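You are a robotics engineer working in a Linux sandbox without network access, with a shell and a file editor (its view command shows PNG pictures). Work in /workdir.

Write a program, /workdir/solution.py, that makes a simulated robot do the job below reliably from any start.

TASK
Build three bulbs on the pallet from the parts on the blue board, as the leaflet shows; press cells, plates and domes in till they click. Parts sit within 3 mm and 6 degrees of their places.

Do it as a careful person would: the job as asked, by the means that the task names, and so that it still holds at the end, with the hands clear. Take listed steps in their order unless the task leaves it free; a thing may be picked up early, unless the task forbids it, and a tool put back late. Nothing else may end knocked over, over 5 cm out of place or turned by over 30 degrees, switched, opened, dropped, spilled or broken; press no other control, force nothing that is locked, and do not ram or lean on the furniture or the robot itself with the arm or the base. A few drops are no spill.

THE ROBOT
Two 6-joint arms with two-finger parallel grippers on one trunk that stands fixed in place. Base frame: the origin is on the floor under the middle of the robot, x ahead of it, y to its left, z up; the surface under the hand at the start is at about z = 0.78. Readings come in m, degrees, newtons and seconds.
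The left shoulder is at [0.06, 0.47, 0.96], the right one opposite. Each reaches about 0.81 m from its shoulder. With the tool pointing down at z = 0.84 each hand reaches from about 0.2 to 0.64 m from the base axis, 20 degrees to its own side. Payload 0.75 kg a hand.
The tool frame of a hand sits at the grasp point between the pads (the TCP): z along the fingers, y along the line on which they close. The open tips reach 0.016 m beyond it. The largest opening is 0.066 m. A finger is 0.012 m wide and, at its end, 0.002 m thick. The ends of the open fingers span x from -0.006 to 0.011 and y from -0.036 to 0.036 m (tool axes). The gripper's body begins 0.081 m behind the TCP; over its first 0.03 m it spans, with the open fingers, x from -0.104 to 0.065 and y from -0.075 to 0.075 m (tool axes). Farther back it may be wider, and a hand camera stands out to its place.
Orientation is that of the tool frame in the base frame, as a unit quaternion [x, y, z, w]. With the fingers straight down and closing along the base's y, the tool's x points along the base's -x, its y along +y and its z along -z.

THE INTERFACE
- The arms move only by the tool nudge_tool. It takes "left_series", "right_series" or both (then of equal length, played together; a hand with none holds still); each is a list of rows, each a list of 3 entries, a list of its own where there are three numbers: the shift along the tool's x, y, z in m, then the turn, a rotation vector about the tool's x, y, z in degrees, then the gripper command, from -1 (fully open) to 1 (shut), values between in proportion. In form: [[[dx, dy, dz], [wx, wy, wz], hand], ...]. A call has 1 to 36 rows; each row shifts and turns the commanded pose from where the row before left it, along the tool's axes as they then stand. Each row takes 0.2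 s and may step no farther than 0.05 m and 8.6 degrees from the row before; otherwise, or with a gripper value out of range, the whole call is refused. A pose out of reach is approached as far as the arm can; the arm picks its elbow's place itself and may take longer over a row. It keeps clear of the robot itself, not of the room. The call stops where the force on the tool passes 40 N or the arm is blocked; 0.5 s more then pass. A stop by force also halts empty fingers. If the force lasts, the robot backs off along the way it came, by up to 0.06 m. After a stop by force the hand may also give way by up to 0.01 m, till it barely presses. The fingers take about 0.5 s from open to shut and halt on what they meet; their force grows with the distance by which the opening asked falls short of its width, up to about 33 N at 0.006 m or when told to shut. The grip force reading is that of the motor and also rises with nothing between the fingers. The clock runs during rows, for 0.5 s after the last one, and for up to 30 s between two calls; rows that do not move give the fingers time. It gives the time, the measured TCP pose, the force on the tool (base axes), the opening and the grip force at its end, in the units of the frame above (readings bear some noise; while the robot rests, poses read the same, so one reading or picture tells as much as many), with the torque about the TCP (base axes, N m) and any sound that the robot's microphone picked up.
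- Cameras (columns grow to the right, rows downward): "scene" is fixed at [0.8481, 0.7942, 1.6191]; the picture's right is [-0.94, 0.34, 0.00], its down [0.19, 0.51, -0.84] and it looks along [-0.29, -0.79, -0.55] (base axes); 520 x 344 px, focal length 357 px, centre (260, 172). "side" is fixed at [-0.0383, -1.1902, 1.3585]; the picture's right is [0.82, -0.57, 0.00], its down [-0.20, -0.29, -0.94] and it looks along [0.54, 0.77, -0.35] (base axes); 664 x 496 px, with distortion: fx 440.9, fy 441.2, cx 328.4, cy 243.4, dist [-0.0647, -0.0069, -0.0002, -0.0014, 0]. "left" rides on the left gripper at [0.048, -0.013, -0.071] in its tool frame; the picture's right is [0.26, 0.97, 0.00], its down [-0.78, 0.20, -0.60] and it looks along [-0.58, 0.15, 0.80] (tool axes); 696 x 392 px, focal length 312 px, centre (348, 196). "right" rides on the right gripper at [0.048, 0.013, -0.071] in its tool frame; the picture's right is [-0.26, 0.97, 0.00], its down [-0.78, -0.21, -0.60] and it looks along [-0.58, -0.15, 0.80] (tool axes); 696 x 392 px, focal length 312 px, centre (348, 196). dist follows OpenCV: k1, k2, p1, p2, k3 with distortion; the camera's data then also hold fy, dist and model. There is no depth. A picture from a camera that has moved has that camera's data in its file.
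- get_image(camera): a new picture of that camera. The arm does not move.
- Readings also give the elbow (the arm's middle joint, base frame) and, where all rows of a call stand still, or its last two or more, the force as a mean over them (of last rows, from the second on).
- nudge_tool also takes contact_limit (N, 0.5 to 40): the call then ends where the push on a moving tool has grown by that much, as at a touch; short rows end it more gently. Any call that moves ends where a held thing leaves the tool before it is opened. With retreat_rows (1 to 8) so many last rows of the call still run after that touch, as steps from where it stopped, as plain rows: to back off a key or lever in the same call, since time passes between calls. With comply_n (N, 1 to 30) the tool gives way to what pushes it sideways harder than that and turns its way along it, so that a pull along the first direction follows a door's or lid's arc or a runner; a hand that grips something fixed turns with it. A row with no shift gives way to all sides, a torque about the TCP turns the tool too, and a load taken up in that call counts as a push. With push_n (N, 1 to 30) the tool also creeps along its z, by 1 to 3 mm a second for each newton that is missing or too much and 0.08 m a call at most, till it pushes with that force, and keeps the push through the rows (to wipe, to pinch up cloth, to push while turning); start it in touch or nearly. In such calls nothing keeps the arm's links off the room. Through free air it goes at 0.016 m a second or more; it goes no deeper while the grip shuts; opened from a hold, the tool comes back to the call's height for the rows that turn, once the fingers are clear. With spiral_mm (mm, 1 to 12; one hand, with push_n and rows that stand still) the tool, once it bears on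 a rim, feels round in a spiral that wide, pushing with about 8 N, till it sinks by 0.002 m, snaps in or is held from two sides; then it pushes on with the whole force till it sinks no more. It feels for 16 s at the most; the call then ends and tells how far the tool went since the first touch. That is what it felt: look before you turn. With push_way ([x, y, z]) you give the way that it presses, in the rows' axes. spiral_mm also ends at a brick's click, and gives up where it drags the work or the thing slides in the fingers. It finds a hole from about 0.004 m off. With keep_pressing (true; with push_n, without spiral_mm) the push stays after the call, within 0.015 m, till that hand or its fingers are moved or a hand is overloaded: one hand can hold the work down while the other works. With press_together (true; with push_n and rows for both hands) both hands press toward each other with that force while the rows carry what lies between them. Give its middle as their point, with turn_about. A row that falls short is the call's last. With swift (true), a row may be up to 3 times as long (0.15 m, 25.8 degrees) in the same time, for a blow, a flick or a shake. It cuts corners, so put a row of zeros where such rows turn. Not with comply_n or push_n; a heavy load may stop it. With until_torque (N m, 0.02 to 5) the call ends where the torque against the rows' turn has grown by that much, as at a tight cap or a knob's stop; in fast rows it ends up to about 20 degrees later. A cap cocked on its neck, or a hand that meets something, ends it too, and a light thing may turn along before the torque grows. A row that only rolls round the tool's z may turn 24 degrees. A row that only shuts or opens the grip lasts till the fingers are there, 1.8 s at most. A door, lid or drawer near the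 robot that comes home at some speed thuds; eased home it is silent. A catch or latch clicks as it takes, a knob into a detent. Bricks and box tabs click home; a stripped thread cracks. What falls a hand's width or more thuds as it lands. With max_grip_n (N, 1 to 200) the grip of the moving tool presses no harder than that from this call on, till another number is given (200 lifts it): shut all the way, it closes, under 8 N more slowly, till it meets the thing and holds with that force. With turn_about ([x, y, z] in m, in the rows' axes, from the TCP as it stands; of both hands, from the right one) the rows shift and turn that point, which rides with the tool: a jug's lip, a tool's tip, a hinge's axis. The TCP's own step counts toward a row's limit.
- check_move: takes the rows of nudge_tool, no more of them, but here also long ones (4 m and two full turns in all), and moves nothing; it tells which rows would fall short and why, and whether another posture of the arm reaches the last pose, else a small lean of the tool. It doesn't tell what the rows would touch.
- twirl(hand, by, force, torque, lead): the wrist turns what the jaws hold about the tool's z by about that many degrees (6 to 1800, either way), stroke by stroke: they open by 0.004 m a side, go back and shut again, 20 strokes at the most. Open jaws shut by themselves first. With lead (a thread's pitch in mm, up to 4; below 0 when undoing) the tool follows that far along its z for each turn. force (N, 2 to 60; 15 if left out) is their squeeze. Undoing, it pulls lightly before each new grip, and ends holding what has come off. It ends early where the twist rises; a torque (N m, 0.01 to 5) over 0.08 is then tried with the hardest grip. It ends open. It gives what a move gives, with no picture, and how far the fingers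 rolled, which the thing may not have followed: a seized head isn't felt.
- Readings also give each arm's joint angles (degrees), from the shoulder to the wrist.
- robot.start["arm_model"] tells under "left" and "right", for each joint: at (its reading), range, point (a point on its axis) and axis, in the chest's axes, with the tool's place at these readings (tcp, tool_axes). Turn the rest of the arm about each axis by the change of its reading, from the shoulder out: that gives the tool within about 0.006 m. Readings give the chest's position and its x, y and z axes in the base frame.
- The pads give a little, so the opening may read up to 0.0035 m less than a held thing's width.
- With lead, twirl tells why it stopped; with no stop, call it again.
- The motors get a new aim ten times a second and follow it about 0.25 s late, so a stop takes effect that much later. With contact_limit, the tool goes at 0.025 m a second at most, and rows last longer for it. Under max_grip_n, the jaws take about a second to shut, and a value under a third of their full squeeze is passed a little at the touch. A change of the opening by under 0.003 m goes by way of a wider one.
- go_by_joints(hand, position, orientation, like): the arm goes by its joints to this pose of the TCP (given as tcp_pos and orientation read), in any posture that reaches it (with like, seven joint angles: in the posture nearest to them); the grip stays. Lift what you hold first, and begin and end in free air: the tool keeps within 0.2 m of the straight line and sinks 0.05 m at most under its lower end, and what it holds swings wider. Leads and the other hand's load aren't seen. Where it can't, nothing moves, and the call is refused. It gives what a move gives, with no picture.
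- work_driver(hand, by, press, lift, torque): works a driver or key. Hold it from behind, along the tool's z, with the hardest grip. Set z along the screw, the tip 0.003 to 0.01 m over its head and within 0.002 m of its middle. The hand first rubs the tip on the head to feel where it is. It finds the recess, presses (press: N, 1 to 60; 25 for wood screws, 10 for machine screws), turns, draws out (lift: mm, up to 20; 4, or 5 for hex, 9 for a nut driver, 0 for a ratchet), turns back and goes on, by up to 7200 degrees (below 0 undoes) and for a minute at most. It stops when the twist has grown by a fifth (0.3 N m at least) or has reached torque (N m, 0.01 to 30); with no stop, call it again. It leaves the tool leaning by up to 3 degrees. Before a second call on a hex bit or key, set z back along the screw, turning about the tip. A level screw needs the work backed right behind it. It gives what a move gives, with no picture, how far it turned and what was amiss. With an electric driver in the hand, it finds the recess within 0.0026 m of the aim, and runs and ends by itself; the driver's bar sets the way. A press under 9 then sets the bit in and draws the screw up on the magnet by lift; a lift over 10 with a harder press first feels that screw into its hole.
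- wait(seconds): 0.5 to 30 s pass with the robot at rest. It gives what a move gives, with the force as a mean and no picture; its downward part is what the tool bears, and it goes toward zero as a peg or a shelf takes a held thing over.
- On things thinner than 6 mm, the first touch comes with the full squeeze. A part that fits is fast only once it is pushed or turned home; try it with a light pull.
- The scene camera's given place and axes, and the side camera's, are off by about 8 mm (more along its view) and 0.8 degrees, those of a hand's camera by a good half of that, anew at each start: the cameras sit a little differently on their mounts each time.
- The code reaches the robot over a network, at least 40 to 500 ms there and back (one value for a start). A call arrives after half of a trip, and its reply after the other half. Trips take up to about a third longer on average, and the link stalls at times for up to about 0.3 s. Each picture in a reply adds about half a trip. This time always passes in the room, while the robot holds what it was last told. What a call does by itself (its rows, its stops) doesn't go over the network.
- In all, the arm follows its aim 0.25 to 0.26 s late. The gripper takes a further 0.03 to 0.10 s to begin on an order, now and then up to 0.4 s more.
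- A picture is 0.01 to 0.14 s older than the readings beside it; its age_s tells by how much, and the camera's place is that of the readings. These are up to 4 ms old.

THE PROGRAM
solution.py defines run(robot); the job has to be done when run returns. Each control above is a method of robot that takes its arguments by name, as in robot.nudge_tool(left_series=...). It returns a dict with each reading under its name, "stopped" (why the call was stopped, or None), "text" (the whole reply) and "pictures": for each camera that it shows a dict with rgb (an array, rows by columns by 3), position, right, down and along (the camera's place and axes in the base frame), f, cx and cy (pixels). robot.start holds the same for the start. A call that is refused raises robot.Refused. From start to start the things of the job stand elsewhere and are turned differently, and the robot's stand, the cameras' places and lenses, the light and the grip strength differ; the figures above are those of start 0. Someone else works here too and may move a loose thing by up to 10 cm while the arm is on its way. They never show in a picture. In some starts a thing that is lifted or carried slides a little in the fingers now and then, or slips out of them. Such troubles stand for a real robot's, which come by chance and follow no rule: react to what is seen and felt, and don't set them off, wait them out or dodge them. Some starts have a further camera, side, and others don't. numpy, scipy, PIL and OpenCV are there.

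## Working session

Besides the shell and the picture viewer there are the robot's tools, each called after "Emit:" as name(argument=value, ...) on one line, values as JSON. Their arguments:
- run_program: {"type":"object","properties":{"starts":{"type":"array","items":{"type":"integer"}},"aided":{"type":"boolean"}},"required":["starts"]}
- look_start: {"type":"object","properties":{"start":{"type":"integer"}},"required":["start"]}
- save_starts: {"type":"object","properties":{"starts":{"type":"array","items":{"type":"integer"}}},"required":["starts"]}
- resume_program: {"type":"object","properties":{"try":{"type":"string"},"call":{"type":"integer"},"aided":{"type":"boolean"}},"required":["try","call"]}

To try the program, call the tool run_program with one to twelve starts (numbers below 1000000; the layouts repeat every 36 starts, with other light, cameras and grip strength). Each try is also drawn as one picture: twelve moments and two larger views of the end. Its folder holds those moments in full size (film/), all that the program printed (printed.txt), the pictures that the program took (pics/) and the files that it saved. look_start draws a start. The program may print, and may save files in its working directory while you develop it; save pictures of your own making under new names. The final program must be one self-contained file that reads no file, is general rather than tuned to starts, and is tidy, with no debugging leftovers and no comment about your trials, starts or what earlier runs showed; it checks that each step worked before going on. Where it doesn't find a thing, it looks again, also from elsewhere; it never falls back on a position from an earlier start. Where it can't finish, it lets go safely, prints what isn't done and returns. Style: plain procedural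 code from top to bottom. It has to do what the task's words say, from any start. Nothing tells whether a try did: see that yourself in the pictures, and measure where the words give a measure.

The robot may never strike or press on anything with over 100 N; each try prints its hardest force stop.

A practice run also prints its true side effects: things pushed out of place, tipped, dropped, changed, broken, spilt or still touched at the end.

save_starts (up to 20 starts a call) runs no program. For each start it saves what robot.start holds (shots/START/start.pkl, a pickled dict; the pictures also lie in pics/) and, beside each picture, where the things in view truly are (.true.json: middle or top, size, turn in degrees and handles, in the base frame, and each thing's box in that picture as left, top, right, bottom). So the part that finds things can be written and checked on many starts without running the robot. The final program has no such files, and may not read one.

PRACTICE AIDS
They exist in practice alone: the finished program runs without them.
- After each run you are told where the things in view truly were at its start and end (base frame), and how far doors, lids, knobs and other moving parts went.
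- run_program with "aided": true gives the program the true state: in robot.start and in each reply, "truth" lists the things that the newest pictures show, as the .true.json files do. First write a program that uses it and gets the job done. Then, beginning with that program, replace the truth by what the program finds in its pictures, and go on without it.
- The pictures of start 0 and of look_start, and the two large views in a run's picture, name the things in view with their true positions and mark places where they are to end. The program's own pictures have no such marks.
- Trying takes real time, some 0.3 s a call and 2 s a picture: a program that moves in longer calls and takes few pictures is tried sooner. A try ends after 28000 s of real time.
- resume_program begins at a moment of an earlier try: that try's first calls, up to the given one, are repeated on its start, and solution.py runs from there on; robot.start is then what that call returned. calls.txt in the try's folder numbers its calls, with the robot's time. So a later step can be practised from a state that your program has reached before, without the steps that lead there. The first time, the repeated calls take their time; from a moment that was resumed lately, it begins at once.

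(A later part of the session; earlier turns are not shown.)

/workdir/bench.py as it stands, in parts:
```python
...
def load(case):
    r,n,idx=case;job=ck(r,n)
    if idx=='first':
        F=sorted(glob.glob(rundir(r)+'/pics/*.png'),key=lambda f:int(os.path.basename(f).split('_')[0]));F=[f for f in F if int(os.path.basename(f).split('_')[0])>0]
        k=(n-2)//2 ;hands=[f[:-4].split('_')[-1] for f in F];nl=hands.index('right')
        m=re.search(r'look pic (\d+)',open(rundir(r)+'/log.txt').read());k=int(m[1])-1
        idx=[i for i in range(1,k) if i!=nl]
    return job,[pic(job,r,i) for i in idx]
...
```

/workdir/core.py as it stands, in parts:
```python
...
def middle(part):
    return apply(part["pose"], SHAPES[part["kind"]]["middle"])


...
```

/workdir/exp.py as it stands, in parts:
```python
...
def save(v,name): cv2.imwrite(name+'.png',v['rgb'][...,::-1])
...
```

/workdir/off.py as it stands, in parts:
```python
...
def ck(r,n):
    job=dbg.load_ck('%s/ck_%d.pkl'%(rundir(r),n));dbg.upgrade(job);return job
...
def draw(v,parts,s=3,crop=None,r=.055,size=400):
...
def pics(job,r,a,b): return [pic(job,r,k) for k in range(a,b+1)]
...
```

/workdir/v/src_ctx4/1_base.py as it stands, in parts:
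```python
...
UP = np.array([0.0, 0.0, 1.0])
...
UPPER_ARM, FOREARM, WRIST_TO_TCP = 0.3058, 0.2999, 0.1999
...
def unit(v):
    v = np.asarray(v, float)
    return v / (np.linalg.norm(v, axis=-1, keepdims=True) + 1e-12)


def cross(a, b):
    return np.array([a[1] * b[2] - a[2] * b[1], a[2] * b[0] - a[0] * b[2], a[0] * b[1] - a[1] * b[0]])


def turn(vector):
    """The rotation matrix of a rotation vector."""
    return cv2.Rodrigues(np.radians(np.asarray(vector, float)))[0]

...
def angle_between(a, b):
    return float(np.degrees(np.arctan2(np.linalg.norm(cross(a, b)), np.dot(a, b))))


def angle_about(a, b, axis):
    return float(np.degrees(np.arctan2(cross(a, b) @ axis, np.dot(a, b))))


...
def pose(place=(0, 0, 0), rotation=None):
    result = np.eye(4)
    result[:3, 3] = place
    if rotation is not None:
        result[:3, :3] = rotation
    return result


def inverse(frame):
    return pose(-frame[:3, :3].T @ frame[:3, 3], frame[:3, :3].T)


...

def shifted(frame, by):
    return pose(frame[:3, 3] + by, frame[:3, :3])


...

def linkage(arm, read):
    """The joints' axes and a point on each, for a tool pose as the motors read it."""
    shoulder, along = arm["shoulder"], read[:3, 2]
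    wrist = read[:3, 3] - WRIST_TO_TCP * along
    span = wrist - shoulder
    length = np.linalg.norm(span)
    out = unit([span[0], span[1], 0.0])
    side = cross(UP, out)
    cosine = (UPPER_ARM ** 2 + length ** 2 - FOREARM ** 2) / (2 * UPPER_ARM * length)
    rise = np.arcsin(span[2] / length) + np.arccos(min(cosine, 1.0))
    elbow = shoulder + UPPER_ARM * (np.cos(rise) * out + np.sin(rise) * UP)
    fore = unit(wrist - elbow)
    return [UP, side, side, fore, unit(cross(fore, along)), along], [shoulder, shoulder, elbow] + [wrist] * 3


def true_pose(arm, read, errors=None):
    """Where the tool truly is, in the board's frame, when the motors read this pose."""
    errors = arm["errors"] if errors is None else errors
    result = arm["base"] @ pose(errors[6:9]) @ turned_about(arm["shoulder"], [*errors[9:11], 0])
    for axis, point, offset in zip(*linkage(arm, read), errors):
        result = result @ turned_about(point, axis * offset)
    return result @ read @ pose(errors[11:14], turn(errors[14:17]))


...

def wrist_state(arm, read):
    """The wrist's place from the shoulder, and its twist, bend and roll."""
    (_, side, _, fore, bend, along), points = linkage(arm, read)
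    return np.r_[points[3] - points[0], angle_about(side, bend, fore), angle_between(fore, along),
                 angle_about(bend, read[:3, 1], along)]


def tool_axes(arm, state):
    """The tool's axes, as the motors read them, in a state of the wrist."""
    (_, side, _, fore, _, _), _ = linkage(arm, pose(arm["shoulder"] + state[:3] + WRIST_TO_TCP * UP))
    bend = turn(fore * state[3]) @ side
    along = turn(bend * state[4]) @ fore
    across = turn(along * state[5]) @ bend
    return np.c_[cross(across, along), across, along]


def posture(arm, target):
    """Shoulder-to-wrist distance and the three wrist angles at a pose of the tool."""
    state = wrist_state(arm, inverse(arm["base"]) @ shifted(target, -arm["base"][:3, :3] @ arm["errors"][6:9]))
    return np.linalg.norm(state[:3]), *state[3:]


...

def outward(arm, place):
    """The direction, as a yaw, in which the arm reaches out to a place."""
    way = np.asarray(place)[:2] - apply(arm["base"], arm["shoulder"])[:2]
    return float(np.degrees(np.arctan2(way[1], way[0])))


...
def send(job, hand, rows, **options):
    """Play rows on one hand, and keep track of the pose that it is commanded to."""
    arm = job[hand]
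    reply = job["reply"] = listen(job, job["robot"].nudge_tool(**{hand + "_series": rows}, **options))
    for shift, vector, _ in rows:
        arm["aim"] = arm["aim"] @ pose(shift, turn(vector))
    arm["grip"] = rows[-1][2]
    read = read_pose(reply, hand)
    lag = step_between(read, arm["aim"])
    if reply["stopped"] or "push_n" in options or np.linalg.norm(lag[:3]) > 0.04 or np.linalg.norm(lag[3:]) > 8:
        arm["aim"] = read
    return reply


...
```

```bash
cd /workdir; X="look pic|trace|settle|bear " W=200 ./lg 034_start114 | grep -n -E "STEP|PLAN|picked|NEW|SURVEY|stock|PRESS" | head -60
```

```text
7:stock h [ 92 185] t0 m0.95 | h [-85 267] t0 m0.94 | h [134 379] t0 m0.90 | c [174 252] t92 m1.11 | c [-26 391] t0 m0.89 | c [ -4 283] t2 m0.76 | p [ 141 -277] t9 m1.03 | p [ -70 -130] t0 m1.02 | p [-9
8:STEP call 48 t 103 cpu 15
9:  PLAN left housing w2 lean 30 cost 3.4 from [134.2 378.9 780.4] t0 to 0 wrist [437.2 -33.6  33.7  62.9] [560.4  -4.2  47.3   8.1]
13:  picked True
18:STEP call 77 t 180 cpu 18
19:  PLAN right housing w2 lean 30 cost 2.0 from [-84.7 266.5 788.4] t0 to 1 wrist [539.6   5.3  40.5  -9.6] [414.0 -29.4  33.3  54.2]
23:  picked True
28:STEP call 102 t 242 cpu 20
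29:  PLAN right housing w2 lean 20 cost 5.8 from [ 92.1 185.0 788.7] t0 to 2 wrist [587.7  -2.9  64.3   8.5] [381.1  -1.4  34.9   3.5]
33:  picked True
38:STEP call 125 t 294 cpu 22
39:  PLAN left cell w36 lean 30 cost 5.1 from [-26.1 390.7 779.9] t0 to 0 wrist [358.4 -39.8  52.0 114.2] [557.4  -4.2  47.8   8.2]
43:  picked True
50:STEP call 179 t 380 cpu 26
52:  PRESS cell True
53:STEP call 185 t 396 cpu 26
54:  PLAN right cell w36 lean 30 cost 8.4 from [ -4.2 281.8 786.8] t2 to 1 wrist [586.7   9.9  55.7 -22.7] [412.1 -28.7  34.7  53.8]
58:  picked True
63:STEP call 217 t 451 cpu 97
65:  PRESS cell True
66:STEP call 224 t 466 cpu 97
67:  SURVEY
69:stock c [174 252] t92 m1.11 | p [ 141 -277] t9 m1.04 | p [ -70 -130] t0 m1.02 | p [-94 -10] t12 m1.00 | d [ -17 -398] t9 m1.09 | d [  -5 -220] t1 m1.09 | d [-110 -243] t16 m1.08
70:STEP call 266 t 568 cpu 107
71:  SURVEY
73:stock c [175 251] t92 m1.09 | p [ 141 -277] t9 m1.03 | p [ -70 -130] t0 m1.00 | p [-94 -10] t12 m0.94 | d [  -5 -220] t0 m1.08 | d [ -17 -398] t9 m1.07 | d [-110 -243] t16 m1.06
74:STEP call 308 t 729 cpu 134
75:  SURVEY
77:stock c [174 251] t93 m1.13 | p [ 141 -277] t10 m1.04 | p [ -70 -130] t0 m1.03 | p [-94 -10] t11 m1.02 | d [  -5 -220] t1 m1.11 | d [-110 -243] t17 m1.10 | d [ -17 -398] t9 m1.10
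78:STEP call 350 t 827 cpu 141
79:  SURVEY
```

```bash
cd /workdir; X="look pic" W=260 ./lg 034_start134 350 386; sed -n '365,390p' runs/034_start134/calls.txt | cut -c1-220
```

```text
STEP call 350 t 990 cpu 250
  PLAN left cell w36 lean 75 cost 20.3 from [-55.3 398.4 793.0] t92 to [-100.0  140.0  788.0] wrist [267.5 -34.1  31.9 -91.5] [489.3 -78.2  80.6 131.9]
    refit cell True merit 1.06 moved [-0.7  1.3  0.1 -0.6 -0.1  0.0] foot [-56.0 399.7 793.1] err [-1.7  0.2  0.4] tilt 92.7/93 foot 775
    trace 4.2,-5.7,-45.6 2.4,-4.8,-17.5 -0.7,-3.0,-6.0 -1.2,-1.4,-2.0 -0.5,1.4,-0.4 0.6,0.6,0.5
    settle True 5 calls miss [ 0.8  0.1  0.5 -0.9 -0.6  0.6] z 787.0
    grip 22.2
    hold pic 112 merit 0.66 seen 76 open 22.2 moved [ 1.5  6.2  0.1 -1.3  0.0  5.1] err [-1.3  0.6  0.2] tilt 93.8/92 foot 818
  picked True
    hold pic 113 merit 0.65 seen 75 open 22.2 moved [ 0.1 -0.4 -0.1  0.1 -0.0 -0.3] err [-0.2  0.3  0.8] tilt 2.8/6 foot 799
    trace 9.3,-0.7,-8.9 1.6,-0.5,-1.7
    settle True 1 calls miss [ 0.1 -1.7 -1.7 -1.1  0.2 -0.1] z 793.7
    trace 1.6,-0.5,-6.2 -0.6,-0.5,-1.8 -2.1,-0.5,-1.6 -2.8,-0.6,-1.6
    settle True 3 calls miss [-1.6  2.4 -1.6 -0.1  0.3 -0.2] z 789.1
  PUT cell aim [0.0 0.0] True foot [ 1.6 -2.4  1.1] open 22.2
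      NEW wired cell [-100.0  139.0  825.0] tilt 0 yaw 123.0
    refit cell True merit 0.90 moved [ 0.1 -0.0  0.0  0.1 -0.2  0.0] foot [-99.9 140.0 788.0] err [-0.0  0.9  0.0] tilt 0.2/0 foot 788
STEP call 371 t 1062 cpu 264
  PLAN right cell w36 lean 15 cost 2.4 from [-99.9 140.0 788.0] t0 to 0 wrist [468.7  -2.3  46.5   7.3] [525.9   3.9  59.1 -14.5]
    refit cell True merit 1.09 moved [ 0.4 -2.1 -0.0  0.0  0.1  0.0] foot [-99.5 137.8 788.0] err [ 0.5 -1.2  0.0] tilt 0.1/0 foot 788
      call 381 nudge_tool {} stopped: None heard: thud
    trace 10.6,-5.6,-42.5 4.0,3.9,-17.7 -2.2,1.2,-12.8 -6.1,-0.2,-12.0 -5.3,-4.7,-10.7 -3.1,-7.4,-9.7 17.7,21.3,27.7 4.6,-5.9,22.8 -2.8,-0.9,8.6 -1.9,-0.7,0.7
    settle True 9 calls miss [-0.2 -2.0  0.7 -0.2 -0.2 -0.1] z 844.5
    grip 0.0
  picked False
STEP call 386 t 1105 cpu 267
  SURVEY
      NEW wired cell [-266.0  186.0  150.0] tilt 92 yaw 29.0
    onseat cell 0 views 6 merit 0.13 False [-2.9  1.9 22.8] tilt 16.9 
stock p [ -46 -222] t17 m1.03 | p [-107 -104] t16 m1.02 | p [  38 -226] t19 m0.99 | d [  -9 -424] t1 m1.11 | d [ 161 -335] t1 m1.04 | d [  62 -322] t0 m1.03
  CLOSE [ 58.0  94.8 835.8] from pic 136
    onseat cell 0 views 6 merit 0.14 False [-5.0  3.8 14.0] tilt 16.2 
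stock p [ -46 -222] t17 m1.03 | p [-107 -104] t17 m1.01 | p [  38 -226] t19 m0.95 | d [  -9 -424] t1 m1.11 | d [ 161 -335] t1 m1.04 | d [  62 -322] t0 m0.98
365 1052.7 s nudge_tool
366 1054.4 s nudge_tool
367 1056.0 s nudge_tool
368 1057.4 s nudge_tool
369 1059.2 s nudge_tool
370 1061.9 s nudge_tool
371 1062.4 s get_image
372 1073.7 s nudge_tool
373 1078.5 s nudge_tool
374 1079.0 s get_image
375 1082.3 s nudge_tool
376 1084.3 s nudge_tool
377 1086.1 s nudge_tool
378 1087.9 s nudge_tool
379 1089.8 s nudge_tool
380 1091.6 s nudge_tool
381 1094.5 s nudge_tool
382 1096.7 s nudge_tool
383 1098.3 s nudge_tool
384 1100.1 s nudge_tool
385 1101.9 s nudge_tool
386 1104.8 s nudge_tool
387 1110.6 s nudge_tool
388 1115.0 s nudge_tool
389 1115.6 s get_image
390 1118.2 s nudge_tool
```

View /workdir/runs/034_start134/film.png

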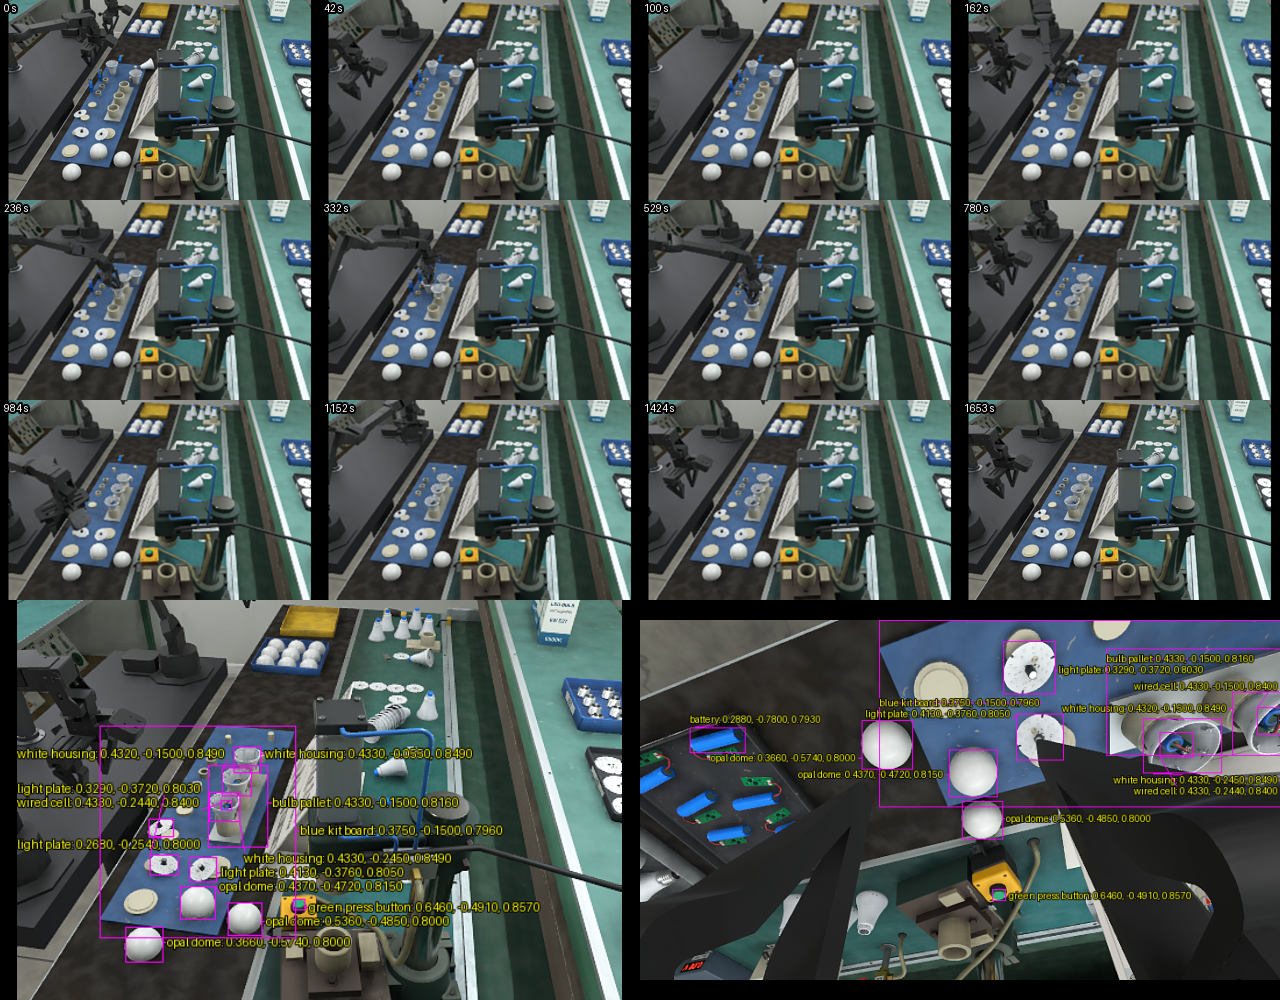

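```bash
cd /workdir; cat > t.py <<'E'
from off import *
r='034_start134'
job=ck(r,371)
c=[p for p in job['parts'] if p['kind']=='cell' and 'socket' not in p][0]
print(c.keys(), c['pose'], c.get('sided'))
V=pics(job,r,113,115)
out=[]
for v in V:
    out.append(draw(v,[],3,middle(c)+[0,0,.01],.06,420))
Image.fromarray(np.hstack(out)).save('a.png')
E
python3 t.py
```

```text
dict_keys(['kind', 'pose', 'room', 'home', 'seen', 'support', 'views']) [[-0.7  0.7 -0.0 -0.1]
 [-0.7 -0.7 -0.0  0.1]
 [-0.0  0.0  1.0  0.8]
 [ 0.0  0.0  0.0  1.0]] None
```

View /workdir/v/a.png

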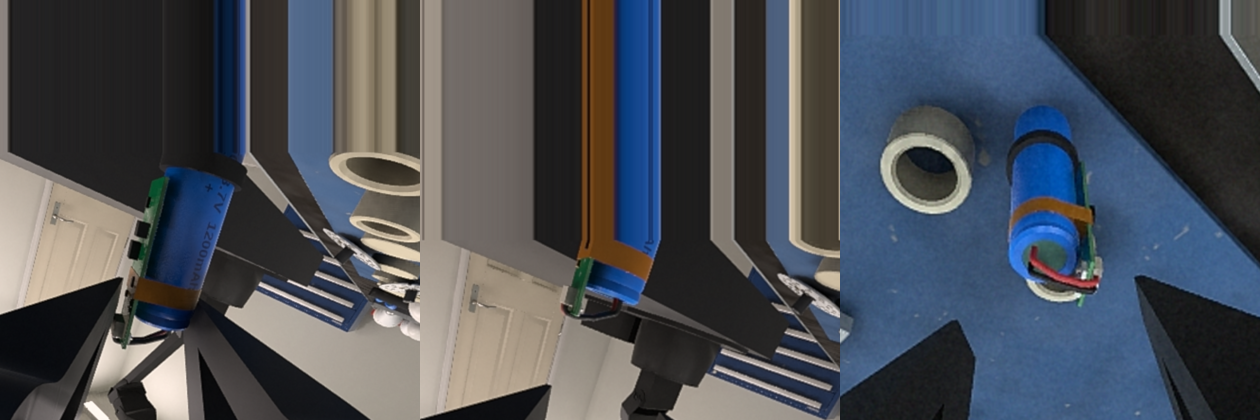

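```bash
cd /workdir; for s in 109 112 130 134 120; do echo == $s; awk '/^STEP/{p=0} /PLAN.*housing.* t(7|8|9)[0-9] to/{p=1} p' runs/034_start$s/log.txt | grep -v "look pic" | cut -c1-200 | head -34; done
```

```text
== 109
== 112
  PLAN left housing w2 lean -20 cost 11.2 from [ 82.4 390.2 792.3] t73 to [-100.0  140.0  788.0] wrist [397.7 -66.2  61.3 142.7] [518.9  21.6  68.5  83.0]
    refit housing True merit 0.84 moved [ 1.1  0.2 -0.2  0.8 -0.1  0.1] foot [ 83.5 390.5 792.1] err [ 1.7 -0.3  0.9] tilt 72.5/73 foot 747
    trace 15.2,-30.8,-28.8 3.0,-10.3,-12.7 -1.5,-3.0,-4.9 -2.8,-1.1,-3.3 -2.0,0.3,-0.0 0.4,0.3,2.2 0.1,0.8,1.8 1.1,1.6,0.5 0.8,1.2,0.2 0.8,1.1,0.1
    settle True 9 calls miss [ 1.2  0.7  0.1  0.2 -0.5  0.3] z 801.9
    grip 44.8
    hold pic 32 merit 0.20 seen 124 open 44.6 moved [0.0 0.0 0.0 0.0 0.0 0.0] err [5.2 9.6 4.3] tilt 72.5/73 foot 785
  picked True
    grip 45.2
    hold pic 33 merit 0.23 seen 122 open 44.8 moved [0.0 0.0 0.0 0.0 0.0 0.0] err [-0.3 -4.3 10.0] tilt 1.1/5 foot 795
    trace -2.7,-3.7,-17.0 -1.2,-3.2,-8.6 -0.6,-2.6,-6.9 -0.9,-2.4,-6.9 -1.7,-2.2,-6.7
    settle False 4 calls miss [-2.6  0.9 -6.7  0.4  0.7  0.1] z 798.7
    trace -1.7,-2.2,-11.2 -2.5,-2.1,-10.8 -3.3,-2.1,-10.9
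    settle False 2 calls miss [ -3.1   2.4 -10.9   1.1   1.0   0.1] z 798.4
  PUT housing aim [0.0 0.0] False foot [ 3.1 -2.4 10.4] open 44.8
    grip 45.2
    hold pic 34 merit 0.37 seen 127 open 45.0 moved [0.0 0.0 0.0 0.0 0.0 0.0] err [-0.1 -4.6 10.3] tilt 0.9/6 foot 784
    trace 3.5,4.7,-7.4 2.2,2.9,-6.9 0.8,1.9,-6.7
    settle False 2 calls miss [ 2.1 -0.1 -6.7  0.2 -0.0  0.1] z 798.7
    trace 0.8,1.9,-11.2 -1.3,0.7,-11.0 -2.9,0.1,-10.9
    settle False 2 calls miss [ -0.9   2.7 -10.9   0.6   1.0   0.5] z 798.4
  PUT housing aim [0.0 0.0] False foot [ 0.9 -2.7 10.4] open 44.8
    grip 45.4
    hold pic 35 merit 0.28 seen 123 open 45.2 moved [0.0 0.0 0.0 0.0 0.0 0.0] err [ 0.9 -3.5  9.8] tilt 0.9/4 foot 785
    trace -5.6,-0.7,-6.9 -5.9,-0.8,-6.9 -6.2,-0.7,-6.8
    settle False 2 calls miss [-2.8  5.6 -6.8  0.9  0.7 -0.1] z 798.8
    trace -6.2,-0.7,-11.3 -5.4,-0.6,-10.9 -5.3,-0.6,-11.0
    settle False 2 calls miss [ -2.4   4.7 -11.0   0.5   0.8  -0.2] z 798.5
  PUT housing aim [1.5 0.0] False foot [ 3.9 -4.7 10.5] open 45.2
    grip 66.0
  PLAN right housing w64 lean 75 cost 13.8 from [-55.3  82.8 800.5] t73 to 2 wrist [561.0 -25.8  86.7  40.9] [ 329.3 -100.1   69.2  155.6]
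    refit housing True merit 1.04 moved [ 0.1 -0.1 -0.2  0.0 -0.2  0.2] foot [-55.1  82.7 800.3] err [-0.2  0.1  0.8] tilt 73.0/73 foot 764
    trace -9.1,-20.8,-38.3 -3.8,-9.6,-16.7 1.6,-4.2,-6.4 -2.2,-1.9,-5.2 0.2,-0.4,4.0 -3.1,-0.8,-3.7 0.1,0.8,0.7
    settle True 6 calls miss [-0.6  0.5  0.7  0.2 -0.0  0.1] z 810.1
    grip 47.6
== 130
  PLAN left housing w64 lean 65 cost 5.9 from [ 74.1 393.9 793.2] t73 to 1 wrist [397.7 -10.8  48.2 -88.7] [ 503.0   88.0   46.5 -116.5]
    refit housing True merit 0.85 moved [-0.1  0.1  0.4 -0.3  0.0 -0.0] foot [ 74.1 394.0 793.6] err [-0.2 -0.6  1.9] tilt 73.3/73 foot 747
    trace 0.0,-2.0,-43.6 -0.4,1.4,-19.1 -1.4,2.2,-6.8 1.6,0.2,-0.7 1.7,-0.2,-0.3 -0.4,-0.0,-0.5
    settle True 5 calls miss [-0.4  0.1 -0.5 -0.2 -0.2 -0.3] z 804.1
    grip 37.9
    hold pic 24 merit 0.15 seen 76 open 37.9 moved [0.0 0.0 0.0 0.0 0.0 0.0] err [ -2.0 -15.5   0.5] tilt 73.2/73 foot 787
  picked True
    hold pic 25 merit 0.21 seen 58 open 37.9 moved [0.0 0.0 0.0 0.0 0.0 0.0] err [ -3.7   0.8 -13.1] tilt 0.7/1 foot 872
    trace 1.0,1.2,-33.9 0.5,3.4,-17.2 2.4,-0.7,-1.7 0.9,-0.9,-1.1 1.2,-0.9,0.8 -1.8,0.1,-0.5 -0.7,2.5,-0.8 0.2,2.0,-0.3 -0.1,-3.3,-0.0 0.6,2.2,1.0 0.1,-1.7,-0.0
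    settle True 10 calls miss [-1.5 -0.9 -0.0 -0.0  0.2  0.1] z 826.0
    trace 0.1,-1.7,-11.0 0.2,0.1,-1.1
    settle True 1 calls miss [ 0.2 -0.1 -1.1  0.1 -0.1  0.2] z 816.1
    bear 2.0 miss [2.6 0.9 5.4] F [-4.3  1.9  1.0]
  PUT housing aim [0.0 0.0] True foot [-2.1  1.8 -3.4] open 37.8
    onseat housing 1 views 1 merit 0.31 True [ 0.3 -0.1  1.0] tilt 0.5 
  CLOSE [ 58.0   0.0 848.9] from pic 27
    onseat housing 1 views 3 merit 0.96 True [-0.3 -0.5  1.1] tilt 0.4 err [-0.1 -0.4  1.0] tilt 0.4/0 foot 813
== 134
  PLAN left housing w64 lean 75 cost 10.9 from [ 90.8 332.5 802.9] t81 to 0 wrist [522.6  -6.1  68.1 -52.7] [ 503.0  100.2   54.3 -128.1]
    refit housing True merit 0.90 moved [ 0.2  0.1 -0.3 -0.0  0.1 -0.1] foot [ 91.0 332.6 802.6] err [-0.2  0.3  0.3] tilt 80.8/81 foot 757
    trace -0.1,-0.6,-40.5 -2.0,-1.0,-20.0 -1.2,-1.3,-7.4 -0.3,-0.6,-2.1 -0.4,-0.7,-0.2
    settle True 4 calls miss [-0.7 -0.4 -0.2 -0.6 -0.3 -0.1] z 807.5
    grip 48.9
    hold pic 24 merit 1.02 seen 67 open 48.9 moved [-1.3  0.5 -1.0 -0.1  0.1  0.3] err [ 0.3  0.4 -0.2] tilt 81.8/81 foot 795
  picked True
    hold pic 25 merit 0.13 seen 66 open 48.6 moved [0.0 0.0 0.0 0.0 0.0 0.0] err [0.6 0.3 0.8] tilt 0.6/1 foot 867
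    trace -3.9,1.2,-42.8 0.7,-0.7,-15.1 -0.7,-0.6,-5.4 -0.8,-0.1,-1.1
    settle True 3 calls miss [-0.5  0.6 -1.1 -0.0  0.7 -0.5] z 827.1
    trace -0.8,-0.1,-12.1 -0.5,-0.5,-3.1
    settle True 1 calls miss [-0.7  0.2 -3.1  0.1  0.7 -0.8] z 818.1
    bear 2.0 miss [3.0 1.5 3.2] F [ 5.9 -1.6 -2.7]
  PUT housing aim [0.0 0.0] True foot [-2.8  1.8 -1.2] open 45.9
    onseat housing 0 views 1 merit 0.25 False [ 5.5 -4.9  9.6] tilt 14.1 
  CLOSE [ 58.0  95.0 848.9] from pic 27
    onseat housing 0 views 3 merit 0.95 True [ 0.0 -0.2  0.9] tilt 0.4 err [0.1 0.1 0.9] tilt 0.4/0 foot 813
== 120
  PLAN left housing w64 lean 65 cost 11.3 from [-68.0 383.3 793.4] t73 to [-20.0  80.0 788.0] wrist [ 302.1  -22.9   42.8 -128.7] [ 504.4   84.1   54.8 -120.4]
    refit housing True merit 1.00 moved [ 0.0  0.0  0.2 -0.1 -0.0 -0.0] foot [-68.0 383.3 793.6] err [ 0.3 -0.5  1.3] tilt 72.6/73 foot 756
    trace -2.2,-10.8,-48.4 -2.3,-7.0,-17.1 -1.2,-3.3,-4.9 0.2,-0.5,-0.5
    settle True 3 calls miss [-0.2 -0.5 -0.5  0.2  0.1  0.0] z 804.7
    grip 43.7
    hold pic 59 merit 0.40 seen 60 open 43.2 moved [-2.4 -1.3 -5.0  0.7  5.9 -1.4] err [ 1.8 -3.9  2.3] tilt 77.8/73 foot 796
  picked True
    hold pic 60 merit 0.25 seen 55 open 43.2 moved [0.0 0.0 0.0 0.0 0.0 0.0] err [-1.2  2.1 -4.2] tilt 0.9/5 foot 805
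    trace -0.4,-3.5,-12.9 -1.2,-2.7,-3.5 -1.7,-1.9,-3.0 -1.3,-0.0,-2.1 -1.0,0.2,-0.7
    settle True 4 calls miss [-0.3  1.0 -0.7  0.2  0.4 -0.4] z 792.7
    trace -1.0,0.2,-5.2 1.5,-1.0,0.9
    settle True 1 calls miss [-0.2 -1.8  0.9 -0.5  0.6 -0.8] z 786.6
  PUT housing aim [0.0 0.0] True foot [ 0.2  1.8 -1.4] open 43.2
      NEW white housing [-15.0  79.0 824.0] tilt 0 yaw 147.0
    refit housing False merit 0.00 moved [0.0 0.0 0.0 0.0 0.0 0.0] foot [-20.0  80.0 788.0] err [-5.0  1.0 -0.0] tilt 0.0/0 foot 788
```

```bash
cd /workdir; cat pl.py | head -60; ls shots | head -50 | tr '\n' ' '; python3 - <<'E'
import json
T=json.load(open('/workdir/shots/6/pics/000_scene.true.json')) if __import__('os').path.exists('/workdir/shots/6/pics/000_scene.true.json') else None
import glob;print(glob.glob('/workdir/shots/6/**',recursive=True))
for t in (T if isinstance(T,list) else T.get('things',T))[:40]: print(t)
E
```

```text
from data import *
import time,sys
from multiprocessing import Pool
def one(s):
    job,T=load(s);colours(job);V=job['survey'];P=find_parts(V,dict.fromkeys(KINDS,3))
    job['parts']=[p for k in KINDS for p in [q for q in P if q['kind']==k][:3]];job['pallet']=np.eye(4);job['leaflet']=find_leaflet(V)
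    o=['== %d'%s,'  pcb err '+str([int((np.degrees(np.arctan2(p['pose'][1,0],p['pose'][0,0]))-min(T,key=lambda t:np.linalg.norm(t['c']-middle(p)))['yaw']+180)%360-180) for p in job['parts'] if p['kind']=='cell' and tilt(p['pose'])<9])]
    for k in KINDS:
        l=[];t0=time.time()
        for it in range(8):
            loose=[p for p in job['parts'] if p['kind']==k and 'socket' not in p];so=[i for i in range(3) if not any(p['kind']==k for p in bulb_parts(job,i))]
            if not loose or not so: break
            m=plan_move(job,loose,so)
            if not m: l.append('NONE');break
            l.append('%s%s t%d>%s L%d c%.0f'%(m['hand'][0],'N' if m['grasp']['width']==.062 else '',tilt(m['part']['pose']),m['target'].get('socket',m['target']['pose'][:2,3].round(2)),m['grasp']['lean'],m['cost']))
            m['part'].update(m['target']);m['part'].pop('sided',0)
        o.append('  %s %.0fs: '%(k,time.time()-t0)+' | '.join(l))
    return '\n'.join(o)
if __name__=='__main__':
    cv2.setNumThreads(1)
    for o in Pool(2).imap(one,STARTS): print(o)
0 1 10 11 12 13 14 15 16 17 18 19 2 20 21 22 23 24 25 26 27 28 29 3 30 31 32 33 34 35 36 37 4 5 6 7 8 9 ['/workdir/shots/6/', '/workdir/shots/6/start.pkl', '/workdir/shots/6/pics', '/workdir/shots/6/pics/000_scene.png', '/workdir/shots/6/pics/000_left.json', '/workdir/shots/6/pics/000_left.png', '/workdir/shots/6/pics/000_side.true.json', '/workdir/shots/6/pics/000_scene.json', '/workdir/shots/6/pics/000_scene.true.json', '/workdir/shots/6/pics/000_right.true.json', '/workdir/shots/6/pics/000_right.png', '/workdir/shots/6/pics/000_left.true.json', '/workdir/shots/6/pics/000_side.json', '/workdir/shots/6/pics/000_right.json', '/workdir/shots/6/pics/000_side.png']
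{'name': 'white housing', 'centre': [0.467, 0.035, 0.824], 'size': [0.067, 0.067, 0.072], 'yaw': 173.0, 'tilt': 0, 'foot_top_z': [0.788, 0.86], 'box': [299, 231, 320, 253]}
{'name': 'white housing', 'centre': [0.509, 0.229, 0.816], 'size': [0.067, 0.067, 0.072], 'yaw': 135.0, 'tilt': 0, 'foot_top_z': [0.78, 0.852], 'box': [327, 285, 350, 309]}
{'name': 'white housing', 'centre': [0.29, 0.117, 0.824], 'size': [0.067, 0.067, 0.072], 'yaw': 114.0, 'tilt': 0, 'foot_top_z': [0.788, 0.86], 'box': [357, 224, 377, 247]}
{'name': 'wired cell', 'centre': [0.349, 0.24, 0.817], 'size': [0.025, 0.022, 0.074], 'yaw': -109.0, 'tilt': 0, 'foot_top_z': [0.78, 0.853], 'box': [372, 268, 383, 285]}
{'name': 'light plate', 'centre': [0.281, -0.16, 0.801], 'size': [0.06, 0.06, 0.015], 'yaw': 76.0, 'tilt': 12, 'foot_top_z': [0.786, 0.817], 'box': [307, 183, 322, 195]}
{'name': 'opal dome', 'centre': [0.37, -0.37, 0.808], 'size': [0.067, 0.067, 0.04], 'yaw': -80.0, 'tilt': 0, 'foot_top_z': [0.788, 0.828], 'box': [258, 156, 275, 171]}
{'name': 'wired cell', 'centre': [0.548, 0.097, 0.79], 'size': [0.025, 0.022, 0.074], 'yaw': -24.0, 'tilt': 93, 'foot_top_z': [0.776, 0.805], 'box': [293, 266, 304, 288]}
{'name': 'light plate', 'centre': [0.305, -0.28, 0.804], 'size': [0.06, 0.06, 0.015], 'yaw': -20.0, 'tilt': 0, 'foot_top_z': [0.797, 0.812], 'box': [285, 166, 300, 177]}
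{'name': 'opal dome', 'centre': [0.358, -0.548, 0.805], 'size': [0.067, 0.067, 0.04], 'yaw': -177.0, 'tilt': 10, 'foot_top_z': [0.779, 0.831], 'box': [239, 131, 255, 144]}
{'name': 'wired cell', 'centre': [0.369, 0.134, 0.825], 'size': [0.025, 0.022, 0.074], 'yaw': 121.0, 'tilt': 0, 'foot_top_z': [0.788, 0.861], 'box': [345, 247, 357, 261]}
{'name': 'light plate', 'centre': [0.516, -0.427, 0.792], 'size': [0.06, 0.06, 0.015], 'yaw': 93.0, 'tilt': 9, 'foot_top_z': [0.78, 0.805], 'box': [222, 165, 236, 177]}
{'name': 'opal dome', 'centre': [0.265, -0.393, 0.812], 'size': [0.067, 0.067, 0.04], 'yaw': 1.0, 'tilt': 16, 'foot_top_z': [0.783, 0.84], 'box': [276, 143, 291, 157]}
{'name': 'bulb pallet', 'centre': [0.433, -0.15, 0.816], 'size': [0.27, 0.076, 0.056], 'yaw': -90.0, 'tilt': 0, 'foot_top_z': [0.788, 0.844], 'box': [257, 177, 315, 239]}
{'name': 'blue kit board', 'centre': [0.375, -0.15, 0.796], 'size': [0.76, 0.24, 0.032], 'yaw': -90.0, 'tilt': 0, 'foot_top_z': [0.78, 0.812], 'box': [222, 133, 393, 303]}
{'name': 'bulb leaflet', 'centre': [0.625, -0.151, 0.913], 'size': [0.42, 0.193, 0.265], 'yaw': -90.0, 'tilt': 0, 'foot_top_z': [0.78, 1.046], 'box': [190, 151, 297, 296]}
```

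```bash
cd /workdir; cp -r src v/src_ctx5; python3 - <<'E'
import re
p='/workdir/src/1_base.py';s=open(p).read()
s=s.replace('''def cross(a, b):
    return np.array([a[1] * b[2] - a[2] * b[1], a[2] * b[0] - a[0] * b[2], a[0] * b[1] - a[1] * b[0]])
''','''def cross(a, b):
    return a.take((1, 2, 0), -1) * b.take((2, 0, 1), -1) - a.take((2, 0, 1), -1) * b.take((1, 2, 0), -1)


def length(v):
    return np.sqrt((v * v).sum(-1))
''')
s=s.replace('''    return v / (np.linalg.norm(v, axis=-1, keepdims=True) + 1e-12)''','''    return v / (length(v)[..., None] + 1e-12)''')
s=s.replace('''    return float(np.degrees(np.arctan2(np.linalg.norm(cross(a, b)), np.dot(a, b))))''','''    return np.degrees(np.arctan2(length(cross(a, b)), (a * b).sum(-1)))''')
s=s.replace('''    return float(np.degrees(np.arctan2(cross(a, b) @ axis, np.dot(a, b))))''','''    return np.degrees(np.arctan2((cross(a, b) * axis).sum(-1), (a * b).sum(-1)))''')
s=s.replace('''def shifted(frame, by):
    return pose(frame[:3, 3] + by, frame[:3, :3])
''','''def shifted(frame, by):
    return pose(by) @ frame
''')
a=s.index('def linkage');b=s.index('def true_pose')
s=s[:a]+'''def linkage(arm, read):
    """The joints' axes and a point on each, for tool poses as the motors read them."""
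    shoulder, along = arm["shoulder"], read[..., :3, 2]
    wrist = read[..., :3, 3] - WRIST_TO_TCP * along
    span = wrist - shoulder
    reach, out = length(span)[..., None], unit(span * [1, 1, 0])
    side = cross(UP, out)
    cosine = (UPPER_ARM ** 2 + reach ** 2 - FOREARM ** 2) / (2 * UPPER_ARM * reach)
    rise = np.arcsin(span[..., 2:] / reach) + np.arccos(np.minimum(cosine, 1.0))
    elbow = shoulder + UPPER_ARM * (np.cos(rise) * out + np.sin(rise) * UP)
    fore = unit(wrist - elbow)
    return [UP, side, side, fore, unit(cross(fore, along)), along], [shoulder, shoulder, elbow] + [wrist] * 3


'''+s[b:]
a=s.index('def wrist_state');b=s.index('def tool_axes')
s=s[:a]+'''def wrist_state(arm, read):
    """The wrist's place from the shoulder, and its twist, bend and roll."""
    (_, side, _, fore, bend, along), points = linkage(arm, read)
    angles = angle_about(side, bend, fore), angle_between(fore, along), angle_about(bend, read[..., :3, 1], along)
    return np.concatenate([points[3] - points[0], np.stack(angles, -1)], -1)


'''+s[b:]
a=s.index('def posture');b=s.index('def outward')
s=s[:a]+'''def posture(arm, tools):
    """The distance from shoulder to wrist and the wrist's three angles, at poses of the tool."""
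    state = wrist_state(arm, inverse(arm["base"] @ pose(arm["errors"][6:9])) @ tools)
    return length(state[..., :3]), state[..., 3], state[..., 4], state[..., 5]


def reachable(arm, tools, stretch=0.588):
    reach, twist, bend, roll = posture(arm, tools)
    return (0.16 < reach) & (reach < stretch) & (abs(twist) < 120) & (12 < bend) & (bend < 121) & (abs(roll) < 165)


'''+s[b:]
s=s.replace(' or "push_n" in options or ',' or ')
open(p,'w').write(s)
E
grep -n "length\b" src/*.py | grep -v "length(" ; grep -n "np.linalg.norm" src/*.py | wc -l
```

```text
src/4_plan.py:91:    length, twist, bend, roll = posture(arm, tool)
src/4_plan.py:95:        (length - 0.51) / 0.035, (0.25 - length) / 0.03, (abs(twist) - 40) / 40, (35 - bend) / 10, (bend - 108) / 8,
19
```

```bash
cd /workdir; cat > t.py <<'E'
import glob,re,numpy as np
out=[]
for f in glob.glob('runs/034_*/log.txt'):
    L=open(f).read().split('\n');mode=None
    for i,l in enumerate(L):
        if 'PLAN' in l: mode='pick';lean=abs(int(re.search(r'lean (-?\d+)',l).group(1)));t=int(re.search(r' t(\d+) to',l).group(1));kind=l.split()[2]
        if 'picked' in l: mode='put'
        if l.startswith('    trace') and mode:
            T=np.array([[float(a) for a in w.split(',')] for w in l.split()[1:]])
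            if len(T)<3 or T[0,2]>-14: continue
            if mode=='pick':
                if t>20: continue
                al=-T[:,2]/np.cos(np.radians(lean))
            else: al=-T[:,2]
            lead=0;mx=0
            for a,b in zip(al,al[1:]):
                d=0 if abs(a)<1.5 else max(np.clip(.8*a,-12,12),a-18)
                lead=max(lead+d-(a-b),0);mx=max(mx,lead)
            out.append((mx,mode,kind,f[9:17],l[:150]))
out.sort(reverse=True)
print(len(out),np.percentile([o[0] for o in out],[50,75,90,95]))
for o in out[:22]: print('%.1f'%o[0],*o[1:])
E
python3 t.py
```

```text
311 [1.42599822 2.40503745 3.6374675  5.04      ]
33.4 pick cell start134     trace 10.6,-5.6,-42.5 4.0,3.9,-17.7 -2.2,1.2,-12.8 -6.1,-0.2,-12.0 -5.3,-4.7,-10.7 -3.1,-7.4,-9.7 17.7,21.3,27.7 4.6,-5.9,22.8 -2.8,-0.9,8.6 -1.9,
19.6 put housing start112     trace -2.7,-3.7,-17.0 -1.2,-3.2,-8.6 -0.6,-2.6,-6.9 -0.9,-2.4,-6.9 -1.7,-2.2,-6.7
14.2 put plate start109     trace -2.7,-2.6,-16.7 -1.8,-0.7,-8.1 -1.7,0.8,-4.9 -1.9,0.9,-3.3 -2.3,0.6,-3.2 -2.6,0.5,-3.3
10.3 put housing start109     trace -3.9,-12.6,-38.0 0.3,-0.1,-17.8 -0.5,0.3,-9.0 -2.7,0.1,-8.9 0.5,2.3,6.5 2.0,0.3,3.3 1.6,-0.3,0.8 0.8,-0.3,0.0 -0.4,-0.7,-1.5 -2.2,0.0,-2.1 -
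9.8 put cell start115     trace -1.1,-1.4,-77.7 -2.5,-4.7,-27.8 1.3,0.4,-14.7 1.1,0.4,3.1 -0.3,0.8,-2.8 1.3,-0.2,1.3 1.2,0.1,1.6 -0.7,0.2,-0.1
7.2 put cell start116     trace -0.9,-0.6,-76.9 -0.5,2.0,-18.2 -1.7,2.4,-7.1 -0.9,2.2,-1.6 0.7,-3.6,0.8 0.9,-2.6,1.0 1.6,2.4,3.2 0.5,3.3,3.5 -1.7,-3.0,-4.3 -2.0,-1.3,-3.1 0
7.2 put cell start116     trace 0.3,1.0,-81.3 0.3,-1.0,-17.5 0.4,-0.3,-5.0 -0.1,-1.3,-1.7 -0.1,-1.6,0.3 0.3,-0.5,2.1 1.3,0.5,2.9 0.3,-0.1,-2.9 -3.0,0.6,-4.3 0.6,-0.3,1.1
6.8 pick housing start114     trace 16.5,-1.6,-34.3 4.8,0.3,-23.3 2.3,-0.1,-11.3 -0.6,0.1,-2.6 0.0,0.1,-0.7
5.9 put housing start122     trace 1.1,-1.9,-32.7 -1.6,-3.1,-21.7 -0.4,-1.0,-9.2 -1.8,0.3,-3.5 -1.0,-0.0,-0.4 -0.3,-1.2,1.4 -0.2,-0.0,1.9 2.1,-0.9,1.9 -0.9,1.4,-1.4 0.1,-0.8,-
5.8 put cell start115     trace -0.2,-3.0,-72.8 -1.5,-2.1,-20.9 -0.0,-1.1,-7.8 2.2,0.7,0.5 1.6,1.1,4.3 0.8,-0.2,-2.7 -0.8,1.1,-2.8 0.5,-0.2,2.0 2.2,-0.4,2.2 -1.0,-0.2,-1.0 
5.6 put cell start132     trace -0.5,-0.5,-78.0 -3.0,1.0,-18.9 -1.7,0.4,-8.1 1.0,1.7,0.4 -2.2,1.1,1.0 1.4,0.6,2.2 1.3,-2.8,1.9 0.5,-1.5,-0.7 -2.6,0.9,-3.7 -1.0,1.3,-2.3 -0.
5.6 pick housing start122     trace 24.7,-4.3,-40.1 8.2,5.9,-17.6 3.2,0.6,-6.2 -1.2,0.5,-2.4 0.1,-0.1,-1.7 -0.2,-0.2,-1.8
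5.4 put cell start114     trace -0.9,1.0,-80.2 1.5,-11.1,-15.3 1.9,-3.1,-2.8 2.5,-2.0,3.2 -0.6,0.2,2.1 -1.4,-0.0,-1.6 -1.1,-0.2,-1.9 0.2,-1.5,-1.5 0.3,0.1,-1.0
5.3 pick housing start109     trace -0.6,-2.0,-43.6 -0.6,-1.1,-22.3 0.0,1.0,-11.3 0.1,1.1,-1.6 -0.1,1.2,0.5
5.2 put housing start115     trace 0.3,1.7,-39.2 -3.6,-5.4,-23.2 0.1,-0.7,-10.8 2.0,1.1,0.4 2.2,0.1,4.2 -2.3,-0.5,-3.9 0.5,0.2,3.4 -1.9,0.2,-2.9 0.0,-0.2,-0.8
5.2 put cell start114     trace 4.0,-2.0,-71.6 -0.6,-10.4,-18.5 0.7,-5.3,-4.7 0.6,-1.1,0.0 1.3,-1.0,1.0 0.1,-0.7,3.0 0.4,1.2,3.2 -0.8,0.9,-2.4 -1.6,-1.3,-2.6 0.9,-0.1,-0.4
4.9 put housing start109     trace 0.5,-1.4,-35.0 1.4,-0.6,-18.6 -0.3,1.6,-7.4 -2.1,1.3,-2.9 -1.9,1.4,-1.6 -1.8,1.2,-1.4 -1.3,1.2,-1.2 2.3,-0.0,-0.3 3.2,-0.4,1.2 2.2,-0.7,1.4 
4.6 put housing start109     trace -0.7,-1.7,-38.8 0.1,-0.6,-14.5 -1.8,1.6,-4.2 -1.4,1.6,-3.1 -0.8,1.6,-0.4 0.9,1.0,1.2 1.6,0.5,1.8 1.8,-0.4,2.4 1.6,-1.0,-0.3 -1.3,-1.3,-2.2 -
4.5 put cell start114     trace -2.2,1.6,-79.7 -3.4,5.1,-19.5 -3.1,0.8,-7.2 -0.4,-0.4,0.9 1.0,0.1,1.7 1.3,-1.2,1.7 -1.7,-1.1,-1.4 -2.0,-0.3,-1.8 -1.2,1.1,-1.9 -0.2,0.8,-1.2
4.3 pick housing start109     trace 2.9,-1.3,-42.1 -1.7,-0.4,-21.8 -0.9,0.7,-10.3 -0.1,0.7,-1.5
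4.3 put housing start109     trace 0.8,0.6,-30.5 -0.4,1.5,-17.7 0.1,1.5,-6.0 1.9,-1.5,1.1 -0.2,-1.3,1.5 1.3,-0.9,2.3 0.1,-1.4,1.9 -1.8,0.5,-3.4 -0.4,0.3,-1.2
4.3 put cell start114     trace -2.6,2.2,-77.6 -2.0,-8.5,-22.3 1.8,-4.4,-8.5 2.1,-2.5,-2.1 0.5,-2.5,0.2 0.9,-0.9,1.3 1.0,-0.8,2.4 1.5,-0.3,1.9 -1.3,0.5,-1.1 -1.5,0.6,-1.4 -
```

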